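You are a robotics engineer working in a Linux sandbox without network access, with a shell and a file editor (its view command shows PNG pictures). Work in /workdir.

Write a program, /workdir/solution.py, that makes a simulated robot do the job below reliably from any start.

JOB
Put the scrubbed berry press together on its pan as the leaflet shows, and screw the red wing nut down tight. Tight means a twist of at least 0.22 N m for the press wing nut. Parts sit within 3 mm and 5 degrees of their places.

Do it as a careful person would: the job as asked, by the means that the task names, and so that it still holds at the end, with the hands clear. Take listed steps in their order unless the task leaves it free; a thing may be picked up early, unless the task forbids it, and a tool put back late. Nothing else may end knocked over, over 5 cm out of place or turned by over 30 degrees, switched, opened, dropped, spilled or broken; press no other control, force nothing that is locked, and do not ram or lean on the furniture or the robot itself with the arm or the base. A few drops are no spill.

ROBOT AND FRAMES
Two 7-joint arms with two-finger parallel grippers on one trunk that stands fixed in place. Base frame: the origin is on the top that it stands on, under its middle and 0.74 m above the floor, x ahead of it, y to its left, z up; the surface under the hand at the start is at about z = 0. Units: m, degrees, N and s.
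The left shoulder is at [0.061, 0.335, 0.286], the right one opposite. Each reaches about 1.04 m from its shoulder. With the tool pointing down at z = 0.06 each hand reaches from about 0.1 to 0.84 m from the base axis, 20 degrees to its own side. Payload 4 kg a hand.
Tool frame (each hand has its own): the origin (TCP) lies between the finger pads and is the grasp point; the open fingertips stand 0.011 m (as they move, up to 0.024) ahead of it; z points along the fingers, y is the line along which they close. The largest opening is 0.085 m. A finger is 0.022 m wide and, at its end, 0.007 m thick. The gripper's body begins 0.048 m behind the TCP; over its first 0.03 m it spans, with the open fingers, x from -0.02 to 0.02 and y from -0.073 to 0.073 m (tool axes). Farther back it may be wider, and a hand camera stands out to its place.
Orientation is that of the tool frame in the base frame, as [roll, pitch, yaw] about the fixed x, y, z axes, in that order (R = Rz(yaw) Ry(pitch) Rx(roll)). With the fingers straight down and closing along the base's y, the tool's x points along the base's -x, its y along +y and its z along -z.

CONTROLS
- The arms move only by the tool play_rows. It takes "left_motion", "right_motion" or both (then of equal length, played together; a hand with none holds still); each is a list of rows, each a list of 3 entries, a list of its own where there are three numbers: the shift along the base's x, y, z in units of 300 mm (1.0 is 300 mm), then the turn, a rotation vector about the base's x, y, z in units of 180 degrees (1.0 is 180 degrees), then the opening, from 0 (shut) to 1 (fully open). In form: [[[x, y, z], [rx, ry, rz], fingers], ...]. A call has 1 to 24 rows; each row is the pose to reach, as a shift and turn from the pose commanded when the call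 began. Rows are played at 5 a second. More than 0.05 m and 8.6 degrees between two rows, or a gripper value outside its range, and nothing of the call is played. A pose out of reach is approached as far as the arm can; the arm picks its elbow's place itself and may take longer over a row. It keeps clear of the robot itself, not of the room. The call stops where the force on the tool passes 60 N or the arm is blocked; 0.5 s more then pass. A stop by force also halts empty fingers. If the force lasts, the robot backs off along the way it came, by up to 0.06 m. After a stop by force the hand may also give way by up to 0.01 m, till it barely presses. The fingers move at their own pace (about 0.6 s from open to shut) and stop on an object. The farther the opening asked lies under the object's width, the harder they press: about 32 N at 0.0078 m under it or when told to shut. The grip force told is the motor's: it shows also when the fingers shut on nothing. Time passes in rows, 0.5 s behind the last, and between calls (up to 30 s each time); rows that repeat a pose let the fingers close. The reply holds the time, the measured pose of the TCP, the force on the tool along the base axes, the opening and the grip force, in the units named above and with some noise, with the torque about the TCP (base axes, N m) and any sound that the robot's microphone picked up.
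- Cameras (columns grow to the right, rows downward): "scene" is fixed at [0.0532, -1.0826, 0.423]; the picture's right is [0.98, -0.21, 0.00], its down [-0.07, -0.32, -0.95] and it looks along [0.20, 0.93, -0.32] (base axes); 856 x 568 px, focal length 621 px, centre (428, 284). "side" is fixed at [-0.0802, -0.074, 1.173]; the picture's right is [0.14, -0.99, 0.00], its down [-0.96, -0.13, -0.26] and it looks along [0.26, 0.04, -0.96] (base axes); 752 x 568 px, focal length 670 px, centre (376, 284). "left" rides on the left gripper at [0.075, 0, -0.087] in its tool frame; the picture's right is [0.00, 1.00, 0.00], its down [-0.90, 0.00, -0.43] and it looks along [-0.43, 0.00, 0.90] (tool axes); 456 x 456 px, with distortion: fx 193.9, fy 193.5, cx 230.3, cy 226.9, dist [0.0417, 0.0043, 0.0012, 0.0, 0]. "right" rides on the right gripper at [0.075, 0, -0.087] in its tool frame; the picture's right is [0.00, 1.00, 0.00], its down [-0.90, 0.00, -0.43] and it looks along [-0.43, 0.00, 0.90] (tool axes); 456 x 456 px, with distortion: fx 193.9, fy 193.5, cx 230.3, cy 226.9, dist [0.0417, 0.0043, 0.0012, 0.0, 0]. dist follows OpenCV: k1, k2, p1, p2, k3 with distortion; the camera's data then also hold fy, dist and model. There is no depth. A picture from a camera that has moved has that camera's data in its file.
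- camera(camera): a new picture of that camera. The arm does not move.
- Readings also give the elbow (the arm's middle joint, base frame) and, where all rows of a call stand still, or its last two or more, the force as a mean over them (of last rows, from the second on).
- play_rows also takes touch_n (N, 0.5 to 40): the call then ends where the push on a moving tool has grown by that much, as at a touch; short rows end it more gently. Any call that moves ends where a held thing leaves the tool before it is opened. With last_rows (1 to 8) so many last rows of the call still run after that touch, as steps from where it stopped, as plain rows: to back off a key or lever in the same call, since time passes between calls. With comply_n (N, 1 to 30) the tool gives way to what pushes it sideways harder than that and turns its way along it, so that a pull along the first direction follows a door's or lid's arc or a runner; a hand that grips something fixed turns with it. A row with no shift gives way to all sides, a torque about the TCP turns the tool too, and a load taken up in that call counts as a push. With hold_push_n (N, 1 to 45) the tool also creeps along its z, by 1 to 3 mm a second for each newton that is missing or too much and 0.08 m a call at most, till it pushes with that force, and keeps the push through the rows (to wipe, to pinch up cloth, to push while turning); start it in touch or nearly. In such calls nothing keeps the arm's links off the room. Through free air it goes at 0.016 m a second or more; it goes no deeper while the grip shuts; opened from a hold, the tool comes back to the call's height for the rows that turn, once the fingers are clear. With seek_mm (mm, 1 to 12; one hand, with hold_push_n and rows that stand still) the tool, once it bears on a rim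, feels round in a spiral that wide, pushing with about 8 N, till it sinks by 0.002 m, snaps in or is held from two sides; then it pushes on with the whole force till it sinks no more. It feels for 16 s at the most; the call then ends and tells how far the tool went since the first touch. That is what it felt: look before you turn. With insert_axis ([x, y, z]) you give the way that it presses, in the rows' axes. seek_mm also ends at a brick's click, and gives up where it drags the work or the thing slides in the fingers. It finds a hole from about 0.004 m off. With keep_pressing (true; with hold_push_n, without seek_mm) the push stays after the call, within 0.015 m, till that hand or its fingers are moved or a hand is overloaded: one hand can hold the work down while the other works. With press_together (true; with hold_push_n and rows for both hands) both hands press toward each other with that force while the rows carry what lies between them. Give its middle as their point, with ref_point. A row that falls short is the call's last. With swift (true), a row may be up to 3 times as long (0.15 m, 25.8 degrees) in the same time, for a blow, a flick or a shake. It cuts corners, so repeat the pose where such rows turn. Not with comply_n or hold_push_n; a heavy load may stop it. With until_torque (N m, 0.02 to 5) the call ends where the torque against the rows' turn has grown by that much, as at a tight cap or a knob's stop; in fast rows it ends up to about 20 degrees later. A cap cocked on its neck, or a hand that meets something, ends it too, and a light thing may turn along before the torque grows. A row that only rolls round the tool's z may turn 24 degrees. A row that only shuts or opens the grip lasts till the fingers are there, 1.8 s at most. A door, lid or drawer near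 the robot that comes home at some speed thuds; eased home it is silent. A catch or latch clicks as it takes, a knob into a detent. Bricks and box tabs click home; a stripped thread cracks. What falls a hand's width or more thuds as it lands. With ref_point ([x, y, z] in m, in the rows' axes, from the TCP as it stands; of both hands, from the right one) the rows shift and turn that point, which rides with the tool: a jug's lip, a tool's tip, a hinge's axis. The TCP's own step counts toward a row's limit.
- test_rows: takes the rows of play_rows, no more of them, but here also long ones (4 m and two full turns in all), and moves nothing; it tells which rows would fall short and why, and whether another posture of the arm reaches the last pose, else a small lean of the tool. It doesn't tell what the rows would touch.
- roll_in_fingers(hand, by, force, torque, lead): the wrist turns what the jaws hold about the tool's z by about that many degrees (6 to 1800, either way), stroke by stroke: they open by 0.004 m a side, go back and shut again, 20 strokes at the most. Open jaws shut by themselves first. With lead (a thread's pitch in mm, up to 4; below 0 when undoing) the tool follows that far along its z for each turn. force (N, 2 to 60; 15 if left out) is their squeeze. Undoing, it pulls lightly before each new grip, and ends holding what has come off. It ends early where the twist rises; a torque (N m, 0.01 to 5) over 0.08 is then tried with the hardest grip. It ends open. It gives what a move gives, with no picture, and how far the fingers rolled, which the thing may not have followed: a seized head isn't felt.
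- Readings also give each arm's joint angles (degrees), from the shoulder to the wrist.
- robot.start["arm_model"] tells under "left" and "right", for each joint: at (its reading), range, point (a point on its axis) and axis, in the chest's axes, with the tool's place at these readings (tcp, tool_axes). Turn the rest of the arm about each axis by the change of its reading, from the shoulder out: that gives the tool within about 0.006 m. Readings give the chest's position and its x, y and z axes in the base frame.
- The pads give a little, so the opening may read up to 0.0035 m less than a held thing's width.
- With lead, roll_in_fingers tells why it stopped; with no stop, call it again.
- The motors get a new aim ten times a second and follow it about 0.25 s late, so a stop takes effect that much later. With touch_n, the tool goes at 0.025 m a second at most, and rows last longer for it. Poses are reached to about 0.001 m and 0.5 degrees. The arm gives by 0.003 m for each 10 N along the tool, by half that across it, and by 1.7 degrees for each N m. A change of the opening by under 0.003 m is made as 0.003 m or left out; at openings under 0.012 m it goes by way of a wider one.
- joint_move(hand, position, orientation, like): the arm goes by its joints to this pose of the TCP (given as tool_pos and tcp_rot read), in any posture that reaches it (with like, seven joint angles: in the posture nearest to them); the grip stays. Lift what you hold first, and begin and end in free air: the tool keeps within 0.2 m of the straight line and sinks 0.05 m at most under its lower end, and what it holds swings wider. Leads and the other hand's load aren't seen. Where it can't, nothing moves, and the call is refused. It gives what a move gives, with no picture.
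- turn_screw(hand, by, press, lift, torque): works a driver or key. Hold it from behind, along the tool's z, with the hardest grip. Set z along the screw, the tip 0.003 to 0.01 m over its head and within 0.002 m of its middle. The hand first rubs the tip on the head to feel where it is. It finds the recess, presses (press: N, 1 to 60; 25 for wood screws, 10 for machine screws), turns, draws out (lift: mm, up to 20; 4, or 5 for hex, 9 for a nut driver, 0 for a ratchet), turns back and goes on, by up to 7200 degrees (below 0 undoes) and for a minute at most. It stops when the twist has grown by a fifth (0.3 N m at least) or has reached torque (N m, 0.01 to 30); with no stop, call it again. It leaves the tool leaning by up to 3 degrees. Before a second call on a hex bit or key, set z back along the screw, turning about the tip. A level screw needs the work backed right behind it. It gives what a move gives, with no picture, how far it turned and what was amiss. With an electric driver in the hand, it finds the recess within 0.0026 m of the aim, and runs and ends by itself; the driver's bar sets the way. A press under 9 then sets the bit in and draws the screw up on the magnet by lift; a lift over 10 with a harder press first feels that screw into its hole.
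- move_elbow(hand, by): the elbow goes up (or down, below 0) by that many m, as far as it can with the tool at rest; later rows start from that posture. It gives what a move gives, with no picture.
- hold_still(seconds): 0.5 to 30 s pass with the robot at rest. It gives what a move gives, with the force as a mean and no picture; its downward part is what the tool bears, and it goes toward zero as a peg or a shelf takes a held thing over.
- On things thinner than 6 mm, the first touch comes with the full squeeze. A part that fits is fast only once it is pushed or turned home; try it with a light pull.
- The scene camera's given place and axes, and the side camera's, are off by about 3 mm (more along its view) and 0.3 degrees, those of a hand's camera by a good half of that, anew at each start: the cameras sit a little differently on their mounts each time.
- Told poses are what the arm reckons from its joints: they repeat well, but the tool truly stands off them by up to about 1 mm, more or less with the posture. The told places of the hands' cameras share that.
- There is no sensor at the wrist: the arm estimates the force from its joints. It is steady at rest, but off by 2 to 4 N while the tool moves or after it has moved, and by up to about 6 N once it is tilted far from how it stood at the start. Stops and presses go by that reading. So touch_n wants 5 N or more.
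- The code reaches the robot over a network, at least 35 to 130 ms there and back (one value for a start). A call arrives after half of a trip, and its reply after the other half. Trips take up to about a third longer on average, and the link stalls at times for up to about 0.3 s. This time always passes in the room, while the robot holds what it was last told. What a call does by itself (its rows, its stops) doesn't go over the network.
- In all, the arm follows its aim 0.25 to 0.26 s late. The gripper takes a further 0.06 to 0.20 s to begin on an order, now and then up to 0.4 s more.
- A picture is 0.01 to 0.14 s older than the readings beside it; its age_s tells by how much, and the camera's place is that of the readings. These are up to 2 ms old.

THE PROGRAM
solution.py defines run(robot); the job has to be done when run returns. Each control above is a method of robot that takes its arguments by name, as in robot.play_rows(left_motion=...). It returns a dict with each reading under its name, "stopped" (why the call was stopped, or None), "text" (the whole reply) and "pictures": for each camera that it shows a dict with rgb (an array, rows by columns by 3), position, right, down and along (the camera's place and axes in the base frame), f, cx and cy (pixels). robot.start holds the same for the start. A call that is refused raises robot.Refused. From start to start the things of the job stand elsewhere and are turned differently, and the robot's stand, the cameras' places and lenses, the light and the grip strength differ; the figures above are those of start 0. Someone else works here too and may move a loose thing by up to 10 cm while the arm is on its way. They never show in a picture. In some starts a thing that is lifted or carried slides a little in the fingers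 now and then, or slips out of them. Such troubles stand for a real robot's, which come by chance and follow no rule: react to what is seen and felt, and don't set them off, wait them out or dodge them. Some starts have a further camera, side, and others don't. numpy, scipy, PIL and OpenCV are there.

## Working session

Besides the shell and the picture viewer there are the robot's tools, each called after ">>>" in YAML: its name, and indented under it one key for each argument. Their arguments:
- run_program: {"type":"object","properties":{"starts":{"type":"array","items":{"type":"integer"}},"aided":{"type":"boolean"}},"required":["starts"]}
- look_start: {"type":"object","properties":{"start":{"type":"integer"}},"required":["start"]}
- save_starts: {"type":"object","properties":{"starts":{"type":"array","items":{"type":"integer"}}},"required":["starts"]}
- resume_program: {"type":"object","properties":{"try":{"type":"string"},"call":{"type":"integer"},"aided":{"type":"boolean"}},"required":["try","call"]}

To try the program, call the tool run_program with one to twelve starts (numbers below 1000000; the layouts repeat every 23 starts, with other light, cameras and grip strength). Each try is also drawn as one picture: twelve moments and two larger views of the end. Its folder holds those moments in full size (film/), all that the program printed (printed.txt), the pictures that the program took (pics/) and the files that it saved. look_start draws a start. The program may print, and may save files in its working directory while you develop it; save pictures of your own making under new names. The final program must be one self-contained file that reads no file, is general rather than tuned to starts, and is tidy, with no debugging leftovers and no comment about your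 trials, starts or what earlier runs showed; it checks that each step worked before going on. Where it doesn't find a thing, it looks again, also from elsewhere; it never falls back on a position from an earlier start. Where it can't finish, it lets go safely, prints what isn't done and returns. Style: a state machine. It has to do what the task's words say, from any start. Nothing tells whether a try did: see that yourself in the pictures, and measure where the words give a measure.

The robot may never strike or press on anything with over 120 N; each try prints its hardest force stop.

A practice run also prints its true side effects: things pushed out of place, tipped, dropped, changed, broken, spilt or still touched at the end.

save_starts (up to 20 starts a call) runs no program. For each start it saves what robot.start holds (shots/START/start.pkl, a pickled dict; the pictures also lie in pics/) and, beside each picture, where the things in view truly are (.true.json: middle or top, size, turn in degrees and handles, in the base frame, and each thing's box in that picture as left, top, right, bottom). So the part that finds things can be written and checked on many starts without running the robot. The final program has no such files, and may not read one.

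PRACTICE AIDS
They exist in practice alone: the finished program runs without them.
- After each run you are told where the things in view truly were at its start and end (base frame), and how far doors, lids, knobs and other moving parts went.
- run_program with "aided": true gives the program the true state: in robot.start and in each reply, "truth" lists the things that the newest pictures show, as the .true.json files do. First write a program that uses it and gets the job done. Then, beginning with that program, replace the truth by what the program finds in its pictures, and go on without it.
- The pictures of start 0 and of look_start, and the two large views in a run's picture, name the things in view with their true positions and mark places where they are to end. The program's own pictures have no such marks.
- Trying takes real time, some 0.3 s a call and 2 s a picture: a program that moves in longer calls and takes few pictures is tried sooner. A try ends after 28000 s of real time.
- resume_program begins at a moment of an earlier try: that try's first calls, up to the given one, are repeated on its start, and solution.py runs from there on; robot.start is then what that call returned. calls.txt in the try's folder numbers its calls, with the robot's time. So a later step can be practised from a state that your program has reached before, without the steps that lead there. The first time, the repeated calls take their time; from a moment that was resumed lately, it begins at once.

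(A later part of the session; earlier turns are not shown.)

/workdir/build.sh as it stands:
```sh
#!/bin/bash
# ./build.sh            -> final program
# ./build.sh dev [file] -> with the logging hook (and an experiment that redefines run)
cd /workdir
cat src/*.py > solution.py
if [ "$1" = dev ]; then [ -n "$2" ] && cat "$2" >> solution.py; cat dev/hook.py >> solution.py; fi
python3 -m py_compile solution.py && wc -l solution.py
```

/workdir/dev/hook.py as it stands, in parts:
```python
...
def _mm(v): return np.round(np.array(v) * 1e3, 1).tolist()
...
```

>>> run_program:
  starts: [62,63,64,65,66,67,68,69,70,71,72,73]
  aided: true

```text
start 62: the program ran to its end; ended at 142 s after 55 calls; force stops 0; side effects: berry strainer is still touched; picture: runs/030_start62/film.png
truly, at the start (base frame, m): outlet strainer middle [0.199, -0.389, 0.018], turned -59.0 degrees; drain plate middle [0.29, -0.287, 0.01], turned -130.0 degrees; wooden press plate middle [0.323, -0.484, 0.015], turned -106.0 degrees; spacer block middle [0.167, -0.035, 0.011], turned 117.0 degrees; spacer block middle [0.494, -0.276, 0.011], turned 50.0 degrees; spacer block middle [0.113, -0.124, 0.011], turned 123.0 degrees; thrust collar middle [0.459, -0.188, 0.005], turned -48.0 degrees; oak stave middle [0.184, 0.231, 0.054], turned -90.0 degrees; oak stave middle [0.23, 0.231, 0.054], turned -90.0 degrees; oak stave middle [0.276, 0.231, 0.054], turned -90.0 degrees; oak stave middle [0.322, 0.231, 0.054], turned -90.0 degrees; oak stave middle [0.183, 0.165, 0.054], turned -90.0 degrees; oak stave middle [0.229, 0.165, 0.054], turned -90.0 degrees; oak stave middle [0.275, 0.165, 0.054], turned -90.0 degrees; oak stave middle [0.321, 0.165, 0.054], turned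 -90.0 degrees; basket hoop middle [0.251, 0.387, 0.022], turned -177.0 degrees
truly, at the end (base frame, m): outlet strainer middle [0.222, -0.024, 0.113], turned 61.0 degrees; drain plate middle [0.29, -0.287, 0.01], turned -130.0 degrees; wooden press plate middle [0.323, -0.484, 0.015], turned -106.0 degrees; spacer block middle [0.167, -0.035, 0.011], turned 117.0 degrees; spacer block middle [0.494, -0.276, 0.011], turned 50.0 degrees; spacer block middle [0.113, -0.124, 0.011], turned 123.0 degrees; thrust collar middle [0.459, -0.188, 0.005], turned -48.0 degrees; oak stave middle [0.184, 0.231, 0.054], turned -90.0 degrees; oak stave middle [0.23, 0.231, 0.054], turned -90.0 degrees; oak stave middle [0.276, 0.231, 0.054], turned -90.0 degrees; oak stave middle [0.322, 0.231, 0.054], turned -90.0 degrees; oak stave middle [0.183, 0.165, 0.054], turned -90.0 degrees; oak stave middle [0.229, 0.165, 0.054], turned -90.0 degrees; oak stave middle [0.275, 0.165, 0.054], turned -90.0 degrees; oak stave middle [0.321, 0.165, 0.054], turned -90.0 degrees; basket hoop middle [0.251, 0.387, 0.022], turned -177.0 degrees

start 63: the program ran to its end; ended at 144 s after 52 calls; force stops 0; side effects: berry strainer is still touched; picture: runs/030_start63/film.png
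truly, at the start (base frame, m): outlet strainer middle [0.144, 0.12, 0.018], turned 149.0 degrees; drain plate middle [0.127, -0.001, 0.01], turned 16.0 degrees; wooden press plate middle [0.136, -0.209, 0.015], turned 61.0 degrees; spacer block middle [0.277, -0.006, 0.011], turned -7.0 degrees; spacer block middle [0.419, -0.002, 0.011], turned -92.0 degrees; spacer block middle [0.281, -0.112, 0.011], turned 170.0 degrees; thrust collar middle [0.398, -0.181, 0.005], turned -76.0 degrees; oak stave middle [0.298, 0.409, 0.054], turned -82.0 degrees; oak stave middle [0.344, 0.415, 0.054], turned -82.0 degrees; oak stave middle [0.389, 0.422, 0.054], turned -82.0 degrees; oak stave middle [0.435, 0.428, 0.054], turned -82.0 degrees; oak stave middle [0.307, 0.344, 0.054], turned -82.0 degrees; oak stave middle [0.353, 0.35, 0.054], turned -82.0 degrees; oak stave middle [0.398, 0.356, 0.054], turned -82.0 degrees; oak stave middle [0.444, 0.362, 0.054], turned -82.0 degrees; basket hoop middle [0.327, 0.584, 0.022], turned -179.0 degrees
truly, at the end (base frame, m): outlet strainer middle [0.224, 0.175, 0.113], turned -16.0 degrees; drain plate middle [0.127, -0.001, 0.01], turned 16.0 degrees; wooden press plate middle [0.136, -0.209, 0.015], turned 61.0 degrees; spacer block middle [0.277, -0.006, 0.011], turned -7.0 degrees; spacer block middle [0.419, -0.002, 0.011], turned -92.0 degrees; spacer block middle [0.281, -0.112, 0.011], turned 170.0 degrees; thrust collar middle [0.398, -0.181, 0.005], turned -76.0 degrees; oak stave middle [0.298, 0.409, 0.054], turned -82.0 degrees; oak stave middle [0.344, 0.415, 0.054], turned -82.0 degrees; oak stave middle [0.389, 0.422, 0.054], turned -82.0 degrees; oak stave middle [0.435, 0.428, 0.054], turned -82.0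 degrees; oak stave middle [0.307, 0.344, 0.054], turned -82.0 degrees; oak stave middle [0.353, 0.35, 0.054], turned -82.0 degrees; oak stave middle [0.398, 0.356, 0.054], turned -82.0 degrees; oak stave middle [0.444, 0.362, 0.054], turned -82.0 degrees; basket hoop middle [0.327, 0.584, 0.022], turned -179.0 degrees

start 64: the program ran to its end; ended at 133 s after 49 calls; force stops 0; side effects: berry strainer is still touched; picture: runs/030_start64/film.png
truly, at the start (base frame, m): outlet strainer middle [0.315, -0.276, 0.018], turned 106.0 degrees; drain plate middle [0.125, 0.042, 0.01], turned -4.0 degrees; wooden press plate middle [0.408, -0.441, 0.015], turned 78.0 degrees; spacer block middle [0.386, -0.213, 0.011], turned 56.0 degrees; spacer block middle [0.22, -0.216, 0.011], turned -31.0 degrees; spacer block middle [0.54, -0.314, 0.011], turned 43.0 degrees; thrust collar middle [0.515, -0.433, 0.005], turned -20.0 degrees; oak stave middle [0.286, 0.24, 0.054], turned -89.0 degrees; oak stave middle [0.332, 0.241, 0.054], turned -89.0 degrees; oak stave middle [0.378, 0.242, 0.054], turned -89.0 degrees; oak stave middle [0.424, 0.243, 0.054], turned -89.0 degrees; oak stave middle [0.288, 0.174, 0.054], turned -89.0 degrees; oak stave middle [0.334, 0.175, 0.054], turned -89.0 degrees; oak stave middle [0.38, 0.176, 0.054], turned -89.0 degrees; oak stave middle [0.426, 0.177, 0.054], turned -89.0 degrees; basket hoop middle [0.474, 0.396, 0.022], turned -30.0 degrees
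truly, at the end (base frame, m): outlet strainer middle [0.222, -0.025, 0.111], turned -57.0 degrees; drain plate middle [0.125, 0.042, 0.01], turned -4.0 degrees; wooden press plate middle [0.408, -0.441, 0.015], turned 78.0 degrees; spacer block middle [0.386, -0.213, 0.011], turned 56.0 degrees; spacer block middle [0.22, -0.216, 0.011], turned -31.0 degrees; spacer block middle [0.54, -0.314, 0.011], turned 43.0 degrees; thrust collar middle [0.515, -0.433, 0.005], turned -20.0 degrees; oak stave middle [0.286, 0.24, 0.054], turned -89.0 degrees; oak stave middle [0.332, 0.241, 0.054], turned -89.0 degrees; oak stave middle [0.378, 0.242, 0.054], turned -89.0 degrees; oak stave middle [0.424, 0.243, 0.054], turned -89.0 degrees; oak stave middle [0.288, 0.174, 0.054], turned -89.0 degrees; oak stave middle [0.334, 0.175, 0.054], turned -89.0 degrees; oak stave middle [0.38, 0.176, 0.054], turned -89.0 degrees; oak stave middle [0.426, 0.177, 0.054], turned -89.0 degrees; basket hoop middle [0.474, 0.396, 0.022], turned -30.0 degrees

start 65: the program ran to its end; ended at 144 s after 53 calls; force stops 0; side effects: berry strainer is still touched; picture: runs/030_start65/film.png
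truly, at the start (base frame, m): outlet strainer middle [0.198, 0.075, 0.018], turned -39.0 degrees; drain plate middle [0.089, -0.121, 0.01], turned 27.0 degrees; wooden press plate middle [0.227, -0.278, 0.015], turned -161.0 degrees; spacer block middle [0.626, -0.143, 0.011], turned 163.0 degrees; spacer block middle [0.493, 0.006, 0.011], turned 169.0 degrees; spacer block middle [0.128, 0.168, 0.011], turned 176.0 degrees; thrust collar middle [0.41, -0.187, 0.005], turned -94.0 degrees; oak stave middle [0.189, 0.444, 0.054], turned -91.0 degrees; oak stave middle [0.235, 0.443, 0.054], turned -91.0 degrees; oak stave middle [0.281, 0.442, 0.054], turned -91.0 degrees; oak stave middle [0.327, 0.441, 0.054], turned -91.0 degrees; oak stave middle [0.188, 0.378, 0.054], turned -91.0 degrees; oak stave middle [0.234, 0.377, 0.054], turned -91.0 degrees; oak stave middle [0.28, 0.376, 0.054], turned -91.0 degrees; oak stave middle [0.326, 0.375, 0.054], turned -91.0 degrees; basket hoop middle [0.274, 0.598, 0.022], turned -79.0 degrees
truly, at the end (base frame, m): outlet strainer middle [0.224, 0.175, 0.113], turned 110.0 degrees; drain plate middle [0.089, -0.121, 0.01], turned 27.0 degrees; wooden press plate middle [0.227, -0.278, 0.015], turned -161.0 degrees; spacer block middle [0.626, -0.143, 0.011], turned 163.0 degrees; spacer block middle [0.493, 0.006, 0.011], turned 169.0 degrees; spacer block middle [0.128, 0.168, 0.011], turned 176.0 degrees; thrust collar middle [0.41, -0.187, 0.005], turned -94.0 degrees; oak stave middle [0.189, 0.444, 0.054], turned -91.0 degrees; oak stave middle [0.235, 0.443, 0.054], turned -91.0 degrees; oak stave middle [0.281, 0.442, 0.054], turned -91.0 degrees; oak stave middle [0.327, 0.441, 0.054], turned -91.0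 degrees; oak stave middle [0.188, 0.378, 0.054], turned -91.0 degrees; oak stave middle [0.234, 0.377, 0.054], turned -91.0 degrees; oak stave middle [0.28, 0.376, 0.054], turned -91.0 degrees; oak stave middle [0.326, 0.375, 0.054], turned -91.0 degrees; basket hoop middle [0.274, 0.598, 0.022], turned -79.0 degrees

start 66: the program ran to its end; ended at 133 s after 50 calls; force stops 0; side effects: berry strainer is still touched; picture: runs/030_start66/film.png
truly, at the start (base frame, m): outlet strainer middle [0.256, -0.198, 0.018], turned 45.0 degrees; drain plate middle [0.149, -0.038, 0.01], turned -16.0 degrees; wooden press plate middle [0.162, -0.182, 0.015], turned -162.0 degrees; spacer block middle [0.28, -0.032, 0.011], turned 119.0 degrees; spacer block middle [0.427, -0.004, 0.011], turned 65.0 degrees; spacer block middle [0.387, -0.215, 0.011], turned 126.0 degrees; thrust collar middle [0.53, -0.123, 0.005], turned 131.0 degrees; oak stave middle [0.272, 0.402, 0.054], turned -94.0 degrees; oak stave middle [0.317, 0.399, 0.054], turned -94.0 degrees; oak stave middle [0.363, 0.396, 0.054], turned -94.0 degrees; oak stave middle [0.409, 0.392, 0.054], turned -94.0 degrees; oak stave middle [0.267, 0.336, 0.054], turned -94.0 degrees; oak stave middle [0.313, 0.333, 0.054], turned -94.0 degrees; oak stave middle [0.359, 0.33, 0.054], turned -94.0 degrees; oak stave middle [0.405, 0.327, 0.054], turned -94.0 degrees; basket hoop middle [0.418, 0.62, 0.022], turned -35.0 degrees
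truly, at the end (base frame, m): outlet strainer middle [0.225, 0.175, 0.112], turned -149.0 degrees; drain plate middle [0.149, -0.038, 0.01], turned -16.0 degrees; wooden press plate middle [0.162, -0.182, 0.015], turned -162.0 degrees; spacer block middle [0.28, -0.032, 0.011], turned 119.0 degrees; spacer block middle [0.427, -0.004, 0.011], turned 65.0 degrees; spacer block middle [0.387, -0.215, 0.011], turned 126.0 degrees; thrust collar middle [0.53, -0.123, 0.005], turned 131.0 degrees; oak stave middle [0.272, 0.402, 0.054], turned -94.0 degrees; oak stave middle [0.317, 0.399, 0.054], turned -94.0 degrees; oak stave middle [0.363, 0.396, 0.054], turned -94.0 degrees; oak stave middle [0.409, 0.392, 0.054], turned -94.0 degrees; oak stave middle [0.267, 0.336, 0.054], turned -94.0 degrees; oak stave middle [0.313, 0.333, 0.054], turned -94.0 degrees; oak stave middle [0.359, 0.33, 0.054], turned -94.0 degrees; oak stave middle [0.405, 0.327, 0.054], turned -94.0 degrees; basket hoop middle [0.418, 0.62, 0.022], turned -35.0 degrees

start 67: the program ran to its end; ended at 134 s after 56 calls; force stops 0; side effects: berry strainer is still touched; picture: runs/030_start67/film.png
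truly, at the start (base frame, m): outlet strainer middle [0.107, 0.034, 0.018], turned 107.0 degrees; drain plate middle [0.357, -0.386, 0.01], turned 130.0 degrees; wooden press plate middle [0.163, -0.216, 0.015], turned -157.0 degrees; spacer block middle [0.206, -0.418, 0.011], turned -140.0 degrees; spacer block middle [0.605, -0.365, 0.011], turned -148.0 degrees; spacer block middle [0.152, -0.081, 0.011], turned 28.0 degrees; thrust collar middle [0.356, -0.21, 0.005], turned 109.0 degrees; oak stave middle [0.282, 0.314, 0.054], turned -86.0 degrees; oak stave middle [0.328, 0.318, 0.054], turned -86.0 degrees; oak stave middle [0.374, 0.321, 0.054], turned -86.0 degrees; oak stave middle [0.42, 0.325, 0.054], turned -86.0 degrees; oak stave middle [0.287, 0.248, 0.054], turned -86.0 degrees; oak stave middle [0.333, 0.252, 0.054], turned -86.0 degrees; oak stave middle [0.379, 0.255, 0.054], turned -86.0 degrees; oak stave middle [0.425, 0.259, 0.054], turned -86.0 degrees; basket hoop middle [0.425, 0.46, 0.022], turned -161.0 degrees
truly, at the end (base frame, m): outlet strainer middle [0.222, 0.024, 0.113], turned -75.0 degrees; drain plate middle [0.357, -0.386, 0.01], turned 130.0 degrees; wooden press plate middle [0.163, -0.216, 0.015], turned -157.0 degrees; spacer block middle [0.206, -0.418, 0.011], turned -140.0 degrees; spacer block middle [0.605, -0.365, 0.011], turned -148.0 degrees; spacer block middle [0.152, -0.081, 0.011], turned 28.0 degrees; thrust collar middle [0.356, -0.21, 0.005], turned 109.0 degrees; oak stave middle [0.282, 0.314, 0.054], turned -86.0 degrees; oak stave middle [0.328, 0.318, 0.054], turned -86.0 degrees; oak stave middle [0.374, 0.321, 0.054], turned -86.0 degrees; oak stave middle [0.42, 0.325, 0.054], turned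 -86.0 degrees; oak stave middle [0.287, 0.248, 0.054], turned -86.0 degrees; oak stave middle [0.333, 0.252, 0.054], turned -86.0 degrees; oak stave middle [0.379, 0.255, 0.054], turned -86.0 degrees; oak stave middle [0.425, 0.259, 0.054], turned -86.0 degrees; basket hoop middle [0.425, 0.46, 0.022], turned -161.0 degrees

start 68: the program ran to its end; ended at 132 s after 52 calls; force stops 0; side effects: berry strainer is still touched; picture: runs/030_start68/film.png
truly, at the start (base frame, m): outlet strainer middle [0.456, -0.147, 0.018], turned -159.0 degrees; drain plate middle [0.158, -0.241, 0.01], turned 89.0 degrees; wooden press plate middle [0.176, -0.472, 0.015], turned -118.0 degrees; spacer block middle [0.333, -0.435, 0.011], turned -159.0 degrees; spacer block middle [0.213, -0.339, 0.011], turned -119.0 degrees; spacer block middle [0.386, -0.219, 0.011], turned -174.0 degrees; thrust collar middle [0.339, -0.323, 0.005], turned -115.0 degrees; oak stave middle [0.135, 0.111, 0.054], turned -66.0 degrees; oak stave middle [0.177, 0.129, 0.054], turned -66.0 degrees; oak stave middle [0.219, 0.148, 0.054], turned -66.0 degrees; oak stave middle [0.261, 0.166, 0.054], turned -66.0 degrees; oak stave middle [0.161, 0.05, 0.054], turned -66.0 degrees; oak stave middle [0.203, 0.069, 0.054], turned -66.0 degrees; oak stave middle [0.245, 0.087, 0.054], turned -66.0 degrees; oak stave middle [0.288, 0.105, 0.054], turned -66.0 degrees; basket hoop middle [0.372, 0.341, 0.022], turned -11.0 degrees
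truly, at the end (base frame, m): outlet strainer middle [0.224, -0.075, 0.113], turned 81.0 degrees; drain plate middle [0.158, -0.241, 0.01], turned 89.0 degrees; wooden press plate middle [0.176, -0.472, 0.015], turned -118.0 degrees; spacer block middle [0.333, -0.435, 0.011], turned -159.0 degrees; spacer block middle [0.213, -0.339, 0.011], turned -119.0 degrees; spacer block middle [0.386, -0.219, 0.011], turned -174.0 degrees; thrust collar middle [0.339, -0.323, 0.005], turned -115.0 degrees; oak stave middle [0.135, 0.111, 0.054], turned -66.0 degrees; oak stave middle [0.177, 0.129, 0.054], turned -66.0 degrees; oak stave middle [0.219, 0.148, 0.054], turned -66.0 degrees; oak stave middle [0.261, 0.166, 0.054], turned -66.0 degrees; oak stave middle [0.161, 0.05, 0.054], turned -66.0 degrees; oak stave middle [0.203, 0.069, 0.054], turned -66.0 degrees; oak stave middle [0.245, 0.087, 0.054], turned -66.0 degrees; oak stave middle [0.288, 0.105, 0.054], turned -66.0 degrees; basket hoop middle [0.372, 0.341, 0.022], turned -11.0 degrees

start 69: the program ran to its end; ended at 138 s after 53 calls; force stops 0; side effects: berry strainer is still touched; picture: runs/030_start69/film.png
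truly, at the start (base frame, m): outlet strainer middle [0.116, -0.115, 0.018], turned -11.0 degrees; drain plate middle [0.23, -0.389, 0.01], turned -20.0 degrees; wooden press plate middle [0.192, -0.564, 0.015], turned 39.0 degrees; spacer block middle [0.468, -0.235, 0.011], turned -9.0 degrees; spacer block middle [0.437, -0.318, 0.011], turned -116.0 degrees; spacer block middle [0.349, -0.556, 0.011], turned -2.0 degrees; thrust collar middle [0.143, -0.203, 0.005], turned 23.0 degrees; oak stave middle [0.197, 0.141, 0.054], turned -98.0 degrees; oak stave middle [0.243, 0.135, 0.054], turned -98.0 degrees; oak stave middle [0.288, 0.128, 0.054], turned -98.0 degrees; oak stave middle [0.334, 0.122, 0.054], turned -98.0 degrees; oak stave middle [0.188, 0.076, 0.054], turned -98.0 degrees; oak stave middle [0.234, 0.069, 0.054], turned -98.0 degrees; oak stave middle [0.279, 0.063, 0.054], turned -98.0 degrees; oak stave middle [0.325, 0.057, 0.054], turned -98.0 degrees; basket hoop middle [0.286, 0.307, 0.022], turned -79.0 degrees
truly, at the end (base frame, m): outlet strainer middle [0.225, -0.125, 0.112], turned 169.0 degrees; drain plate middle [0.23, -0.389, 0.01], turned -20.0 degrees; wooden press plate middle [0.192, -0.564, 0.015], turned 39.0 degrees; spacer block middle [0.468, -0.235, 0.011], turned -9.0 degrees; spacer block middle [0.437, -0.318, 0.011], turned -116.0 degrees; spacer block middle [0.349, -0.556, 0.011], turned -2.0 degrees; thrust collar middle [0.143, -0.203, 0.005], turned 23.0 degrees; oak stave middle [0.197, 0.141, 0.054], turned -98.0 degrees; oak stave middle [0.243, 0.135, 0.054], turned -98.0 degrees; oak stave middle [0.288, 0.128, 0.054], turned -98.0 degrees; oak stave middle [0.334, 0.122, 0.054], turned -98.0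 degrees; oak stave middle [0.188, 0.076, 0.054], turned -98.0 degrees; oak stave middle [0.234, 0.069, 0.054], turned -98.0 degrees; oak stave middle [0.279, 0.063, 0.054], turned -98.0 degrees; oak stave middle [0.325, 0.057, 0.054], turned -98.0 degrees; basket hoop middle [0.286, 0.307, 0.022], turned -79.0 degrees

start 70: the program ran to its end; ended at 141 s after 55 calls; force stops 0; side effects: berry strainer is still touched; picture: runs/030_start70/film.png
truly, at the start (base frame, m): outlet strainer middle [0.199, -0.27, 0.018], turned 151.0 degrees; drain plate middle [0.257, -0.413, 0.01], turned -34.0 degrees; wooden press plate middle [0.227, -0.573, 0.015], turned -120.0 degrees; spacer block middle [0.497, -0.352, 0.011], turned 105.0 degrees; spacer block middle [0.441, -0.19, 0.011], turned -91.0 degrees; spacer block middle [0.332, -0.292, 0.011], turned 60.0 degrees; thrust collar middle [0.581, -0.35, 0.005], turned -69.0 degrees; oak stave middle [0.124, 0.108, 0.054], turned -91.0 degrees; oak stave middle [0.17, 0.107, 0.054], turned -91.0 degrees; oak stave middle [0.216, 0.107, 0.054], turned -91.0 degrees; oak stave middle [0.262, 0.106, 0.054], turned -91.0 degrees; oak stave middle [0.123, 0.042, 0.054], turned -91.0 degrees; oak stave middle [0.169, 0.041, 0.054], turned -91.0 degrees; oak stave middle [0.215, 0.041, 0.054], turned -91.0 degrees; oak stave middle [0.261, 0.04, 0.054], turned -91.0 degrees; basket hoop middle [0.367, 0.343, 0.022], turned -69.0 degrees
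truly, at the end (base frame, m): outlet strainer middle [0.225, -0.125, 0.113], turned -74.0 degrees; drain plate middle [0.257, -0.413, 0.01], turned -34.0 degrees; wooden press plate middle [0.227, -0.573, 0.015], turned -120.0 degrees; spacer block middle [0.497, -0.352, 0.011], turned 105.0 degrees; spacer block middle [0.441, -0.19, 0.011], turned -91.0 degrees; spacer block middle [0.332, -0.292, 0.011], turned 60.0 degrees; thrust collar middle [0.581, -0.35, 0.005], turned -69.0 degrees; oak stave middle [0.124, 0.108, 0.054], turned -91.0 degrees; oak stave middle [0.17, 0.107, 0.054], turned -91.0 degrees; oak stave middle [0.216, 0.107, 0.054], turned -91.0 degrees; oak stave middle [0.262, 0.106, 0.054], turned -91.0 degrees; oak stave middle [0.123, 0.042, 0.054], turned -91.0 degrees; oak stave middle [0.169, 0.041, 0.054], turned -91.0 degrees; oak stave middle [0.215, 0.041, 0.054], turned -91.0 degrees; oak stave middle [0.261, 0.04, 0.054], turned -91.0 degrees; basket hoop middle [0.367, 0.343, 0.022], turned -69.0 degrees

start 71: the program ran to its end; ended at 147 s after 53 calls; force stops 0; side effects: berry strainer is still touched; picture: runs/030_start71/film.png
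truly, at the start (base frame, m): outlet strainer middle [0.128, 0.281, 0.018], turned 106.0 degrees; drain plate middle [0.203, -0.095, 0.01], turned -122.0 degrees; wooden press plate middle [0.3, -0.234, 0.015], turned -75.0 degrees; spacer block middle [0.142, 0.027, 0.011], turned -55.0 degrees; spacer block middle [0.321, -0.111, 0.011], turned -97.0 degrees; spacer block middle [0.337, 0.007, 0.011], turned -22.0 degrees; thrust collar middle [0.13, -0.217, 0.005], turned 25.0 degrees; oak stave middle [0.312, 0.389, 0.054], turned -89.0 degrees; oak stave middle [0.358, 0.389, 0.054], turned -89.0 degrees; oak stave middle [0.403, 0.39, 0.054], turned -89.0 degrees; oak stave middle [0.449, 0.391, 0.054], turned -89.0 degrees; oak stave middle [0.312, 0.323, 0.054], turned -89.0 degrees; oak stave middle [0.358, 0.323, 0.054], turned -89.0 degrees; oak stave middle [0.404, 0.324, 0.054], turned -89.0 degrees; oak stave middle [0.45, 0.325, 0.054], turned -89.0 degrees; basket hoop middle [0.345, 0.598, 0.022], turned 132.0 degrees
truly, at the end (base frame, m): outlet strainer middle [0.224, 0.175, 0.112], turned -44.0 degrees; drain plate middle [0.203, -0.095, 0.01], turned -122.0 degrees; wooden press plate middle [0.3, -0.234, 0.015], turned -75.0 degrees; spacer block middle [0.142, 0.027, 0.011], turned -55.0 degrees; spacer block middle [0.321, -0.111, 0.011], turned -97.0 degrees; spacer block middle [0.337, 0.007, 0.011], turned -22.0 degrees; thrust collar middle [0.13, -0.217, 0.005], turned 25.0 degrees; oak stave middle [0.312, 0.389, 0.054], turned -89.0 degrees; oak stave middle [0.358, 0.389, 0.054], turned -89.0 degrees; oak stave middle [0.403, 0.39, 0.054], turned -89.0 degrees; oak stave middle [0.449, 0.391, 0.054], turned -89.0 degrees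; oak stave middle [0.312, 0.323, 0.054], turned -89.0 degrees; oak stave middle [0.358, 0.323, 0.054], turned -89.0 degrees; oak stave middle [0.404, 0.324, 0.054], turned -89.0 degrees; oak stave middle [0.45, 0.325, 0.054], turned -89.0 degrees; basket hoop middle [0.345, 0.598, 0.022], turned 132.0 degrees

start 72: the program ran to its end; ended at 133 s after 52 calls; force stops 0; side effects: berry strainer is still touched; picture: runs/030_start72/film.png
truly, at the start (base frame, m): outlet strainer middle [0.439, -0.308, 0.018], turned 55.0 degrees; drain plate middle [0.152, -0.012, 0.01], turned 16.0 degrees; wooden press plate middle [0.274, -0.279, 0.015], turned 176.0 degrees; spacer block middle [0.447, -0.162, 0.011], turned -21.0 degrees; spacer block middle [0.104, -0.127, 0.011], turned 95.0 degrees; spacer block middle [0.345, -0.518, 0.011], turned -53.0 degrees; thrust collar middle [0.194, -0.165, 0.005], turned 70.0 degrees; oak stave middle [0.327, 0.184, 0.054], turned -76.0 degrees; oak stave middle [0.372, 0.195, 0.054], turned -76.0 degrees; oak stave middle [0.417, 0.205, 0.054], turned -76.0 degrees; oak stave middle [0.461, 0.216, 0.054], turned -76.0 degrees; oak stave middle [0.343, 0.12, 0.054], turned -76.0 degrees; oak stave middle [0.387, 0.13, 0.054], turned -76.0 degrees; oak stave middle [0.432, 0.141, 0.054], turned -76.0 degrees; oak stave middle [0.477, 0.152, 0.054], turned -76.0 degrees; basket hoop middle [0.31, 0.385, 0.022], turned -127.0 degrees
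truly, at the end (base frame, m): outlet strainer middle [0.225, -0.075, 0.113], turned -49.0 degrees; drain plate middle [0.152, -0.012, 0.01], turned 16.0 degrees; wooden press plate middle [0.274, -0.279, 0.015], turned 176.0 degrees; spacer block middle [0.447, -0.162, 0.011], turned -21.0 degrees; spacer block middle [0.104, -0.127, 0.011], turned 95.0 degrees; spacer block middle [0.345, -0.518, 0.011], turned -53.0 degrees; thrust collar middle [0.194, -0.165, 0.005], turned 70.0 degrees; oak stave middle [0.327, 0.184, 0.054], turned -76.0 degrees; oak stave middle [0.372, 0.195, 0.054], turned -76.0 degrees; oak stave middle [0.417, 0.205, 0.054], turned -76.0 degrees; oak stave middle [0.461, 0.216, 0.054], turned -76.0 degrees; oak stave middle [0.343, 0.12, 0.054], turned -76.0 degrees; oak stave middle [0.387, 0.13, 0.054], turned -76.0 degrees; oak stave middle [0.432, 0.141, 0.054], turned -76.0 degrees; oak stave middle [0.477, 0.152, 0.054], turned -76.0 degrees; basket hoop middle [0.31, 0.385, 0.022], turned -127.0 degrees

start 73: the program ran to its end; ended at 139 s after 52 calls; force stops 0; side effects: berry strainer is still touched; picture: runs/030_start73/film.png
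truly, at the start (base frame, m): outlet strainer middle [0.279, -0.146, 0.018], turned 86.0 degrees; drain plate middle [0.117, -0.125, 0.01], turned 106.0 degrees; wooden press plate middle [0.377, -0.184, 0.015], turned -141.0 degrees; spacer block middle [0.473, 0.007, 0.011], turned 174.0 degrees; spacer block middle [0.095, 0.064, 0.011], turned 90.0 degrees; spacer block middle [0.652, -0.041, 0.011], turned -65.0 degrees; thrust collar middle [0.276, -0.002, 0.005], turned 159.0 degrees; oak stave middle [0.351, 0.402, 0.054], turned -122.0 degrees; oak stave middle [0.39, 0.377, 0.054], turned -122.0 degrees; oak stave middle [0.429, 0.353, 0.054], turned -122.0 degrees; oak stave middle [0.468, 0.328, 0.054], turned -122.0 degrees; oak stave middle [0.316, 0.346, 0.054], turned -122.0 degrees; oak stave middle [0.355, 0.322, 0.054], turned -122.0 degrees; oak stave middle [0.394, 0.297, 0.054], turned -122.0 degrees; oak stave middle [0.433, 0.273, 0.054], turned -122.0 degrees; basket hoop middle [0.202, 0.58, 0.022], turned -35.0 degrees
truly, at the end (base frame, m): outlet strainer middle [0.222, 0.174, 0.112], turned -142.0 degrees; drain plate middle [0.117, -0.125, 0.01], turned 106.0 degrees; wooden press plate middle [0.377, -0.184, 0.015], turned -141.0 degrees; spacer block middle [0.473, 0.007, 0.011], turned 174.0 degrees; spacer block middle [0.095, 0.064, 0.011], turned 90.0 degrees; spacer block middle [0.652, -0.041, 0.011], turned -65.0 degrees; thrust collar middle [0.276, -0.002, 0.005], turned 159.0 degrees; oak stave middle [0.351, 0.402, 0.054], turned -122.0 degrees; oak stave middle [0.39, 0.377, 0.054], turned -122.0 degrees; oak stave middle [0.429, 0.353, 0.054], turned -122.0 degrees; oak stave middle [0.468, 0.328, 0.054], turned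 -122.0 degrees; oak stave middle [0.316, 0.346, 0.054], turned -122.0 degrees; oak stave middle [0.355, 0.322, 0.054], turned -122.0 degrees; oak stave middle [0.394, 0.297, 0.054], turned -122.0 degrees; oak stave middle [0.433, 0.273, 0.054], turned -122.0 degrees; basket hoop middle [0.202, 0.58, 0.022], turned -35.0 degrees
```

```bash
cd /workdir && grep -v '^$' runs/030_start62/printed.txt | tail -22 | cut -c1-170; grep -h "Error" runs/030_*/printed.txt | sort | uniq -c
```

```text
Traceback (most recent call last):
  File "solution.py", line 2250, in run
    _run(_Logged(robot))
    ~~~~^^^^^^^^^^^^^^^^
  File "solution.py", line 2152, in run
    Job(robot).run()
    ~~~~~~~~~~~~~~^^
  File "solution.py", line 1538, in run
    state = state()
  File "solution.py", line 2164, in g
    out = f(*a, **k)
  File "solution.py", line 1994, in carry
    way.end = self.measure() @ turn("z", turned) @ task.hold
              ~~~~~~~~~~~~^^
  File "solution.py", line 2165, in g
    if after: after(b, out, *a, **k)
              ~~~~~^^^^^^^^^^^^^^^^^
  File "solution.py", line 2184, in _measure
    print('      pan', _mm((out.pose - job.pans[job.task.arm].pose)[:3, 3]))
                            ^^^^^^^^
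AttributeError: 'numpy.ndarray' object has no attribute 'pose'
cpu 56.066892874
     12 AttributeError: 'numpy.ndarray' object has no attribute 'pose'
```

```bash
cd /workdir && python3 - <<'E'
s=open('dev/hook.py').read()
s=s.replace("""        if after: after(b, out, *a, **k)
""","""        try:
            if after: after(b, out, *a, **k)
        except Exception as e: print('HOOKERR', name, repr(e))
""")
s=s.replace("_mm((out.pose - job.pans[job.task.arm].pose)[:3, 3])","_mm((out - job.pans[job.task.arm].pose @ job.task.seat.pose)[:3, 3])")
open('dev/hook.py','w').write(s)
E
./build.sh dev; rm -rf runs/030_*/log.pkl
cat > dev/judge.py <<'E'
"""short verdict per run dir: closing line, setbacks, cpu, and the last truths of seated parts"""
import sys,glob,re
for d in sorted(glob.glob(f'/workdir/runs/{sys.argv[1]}_*'),key=lambda d:int(d.split('start')[-1])):
    L=[l.strip() for l in open(d+'/printed.txt') if l.strip()]
    sb=[re.sub(r'^Setback in ','',l)[:60] for l in L if l.startswith('Setback')]
    end=[l for l in L if l.startswith(('The press','Not done')) or 'Error' in l or 'HOOKERR' in l]
    print(d.split('/')[-1],end[-1][-60:] if end else '??','| probes',sum(' PROBE ' in l for l in L),'|',sb[:6],len(sb))
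E
```

```text
2256 solution.py
```

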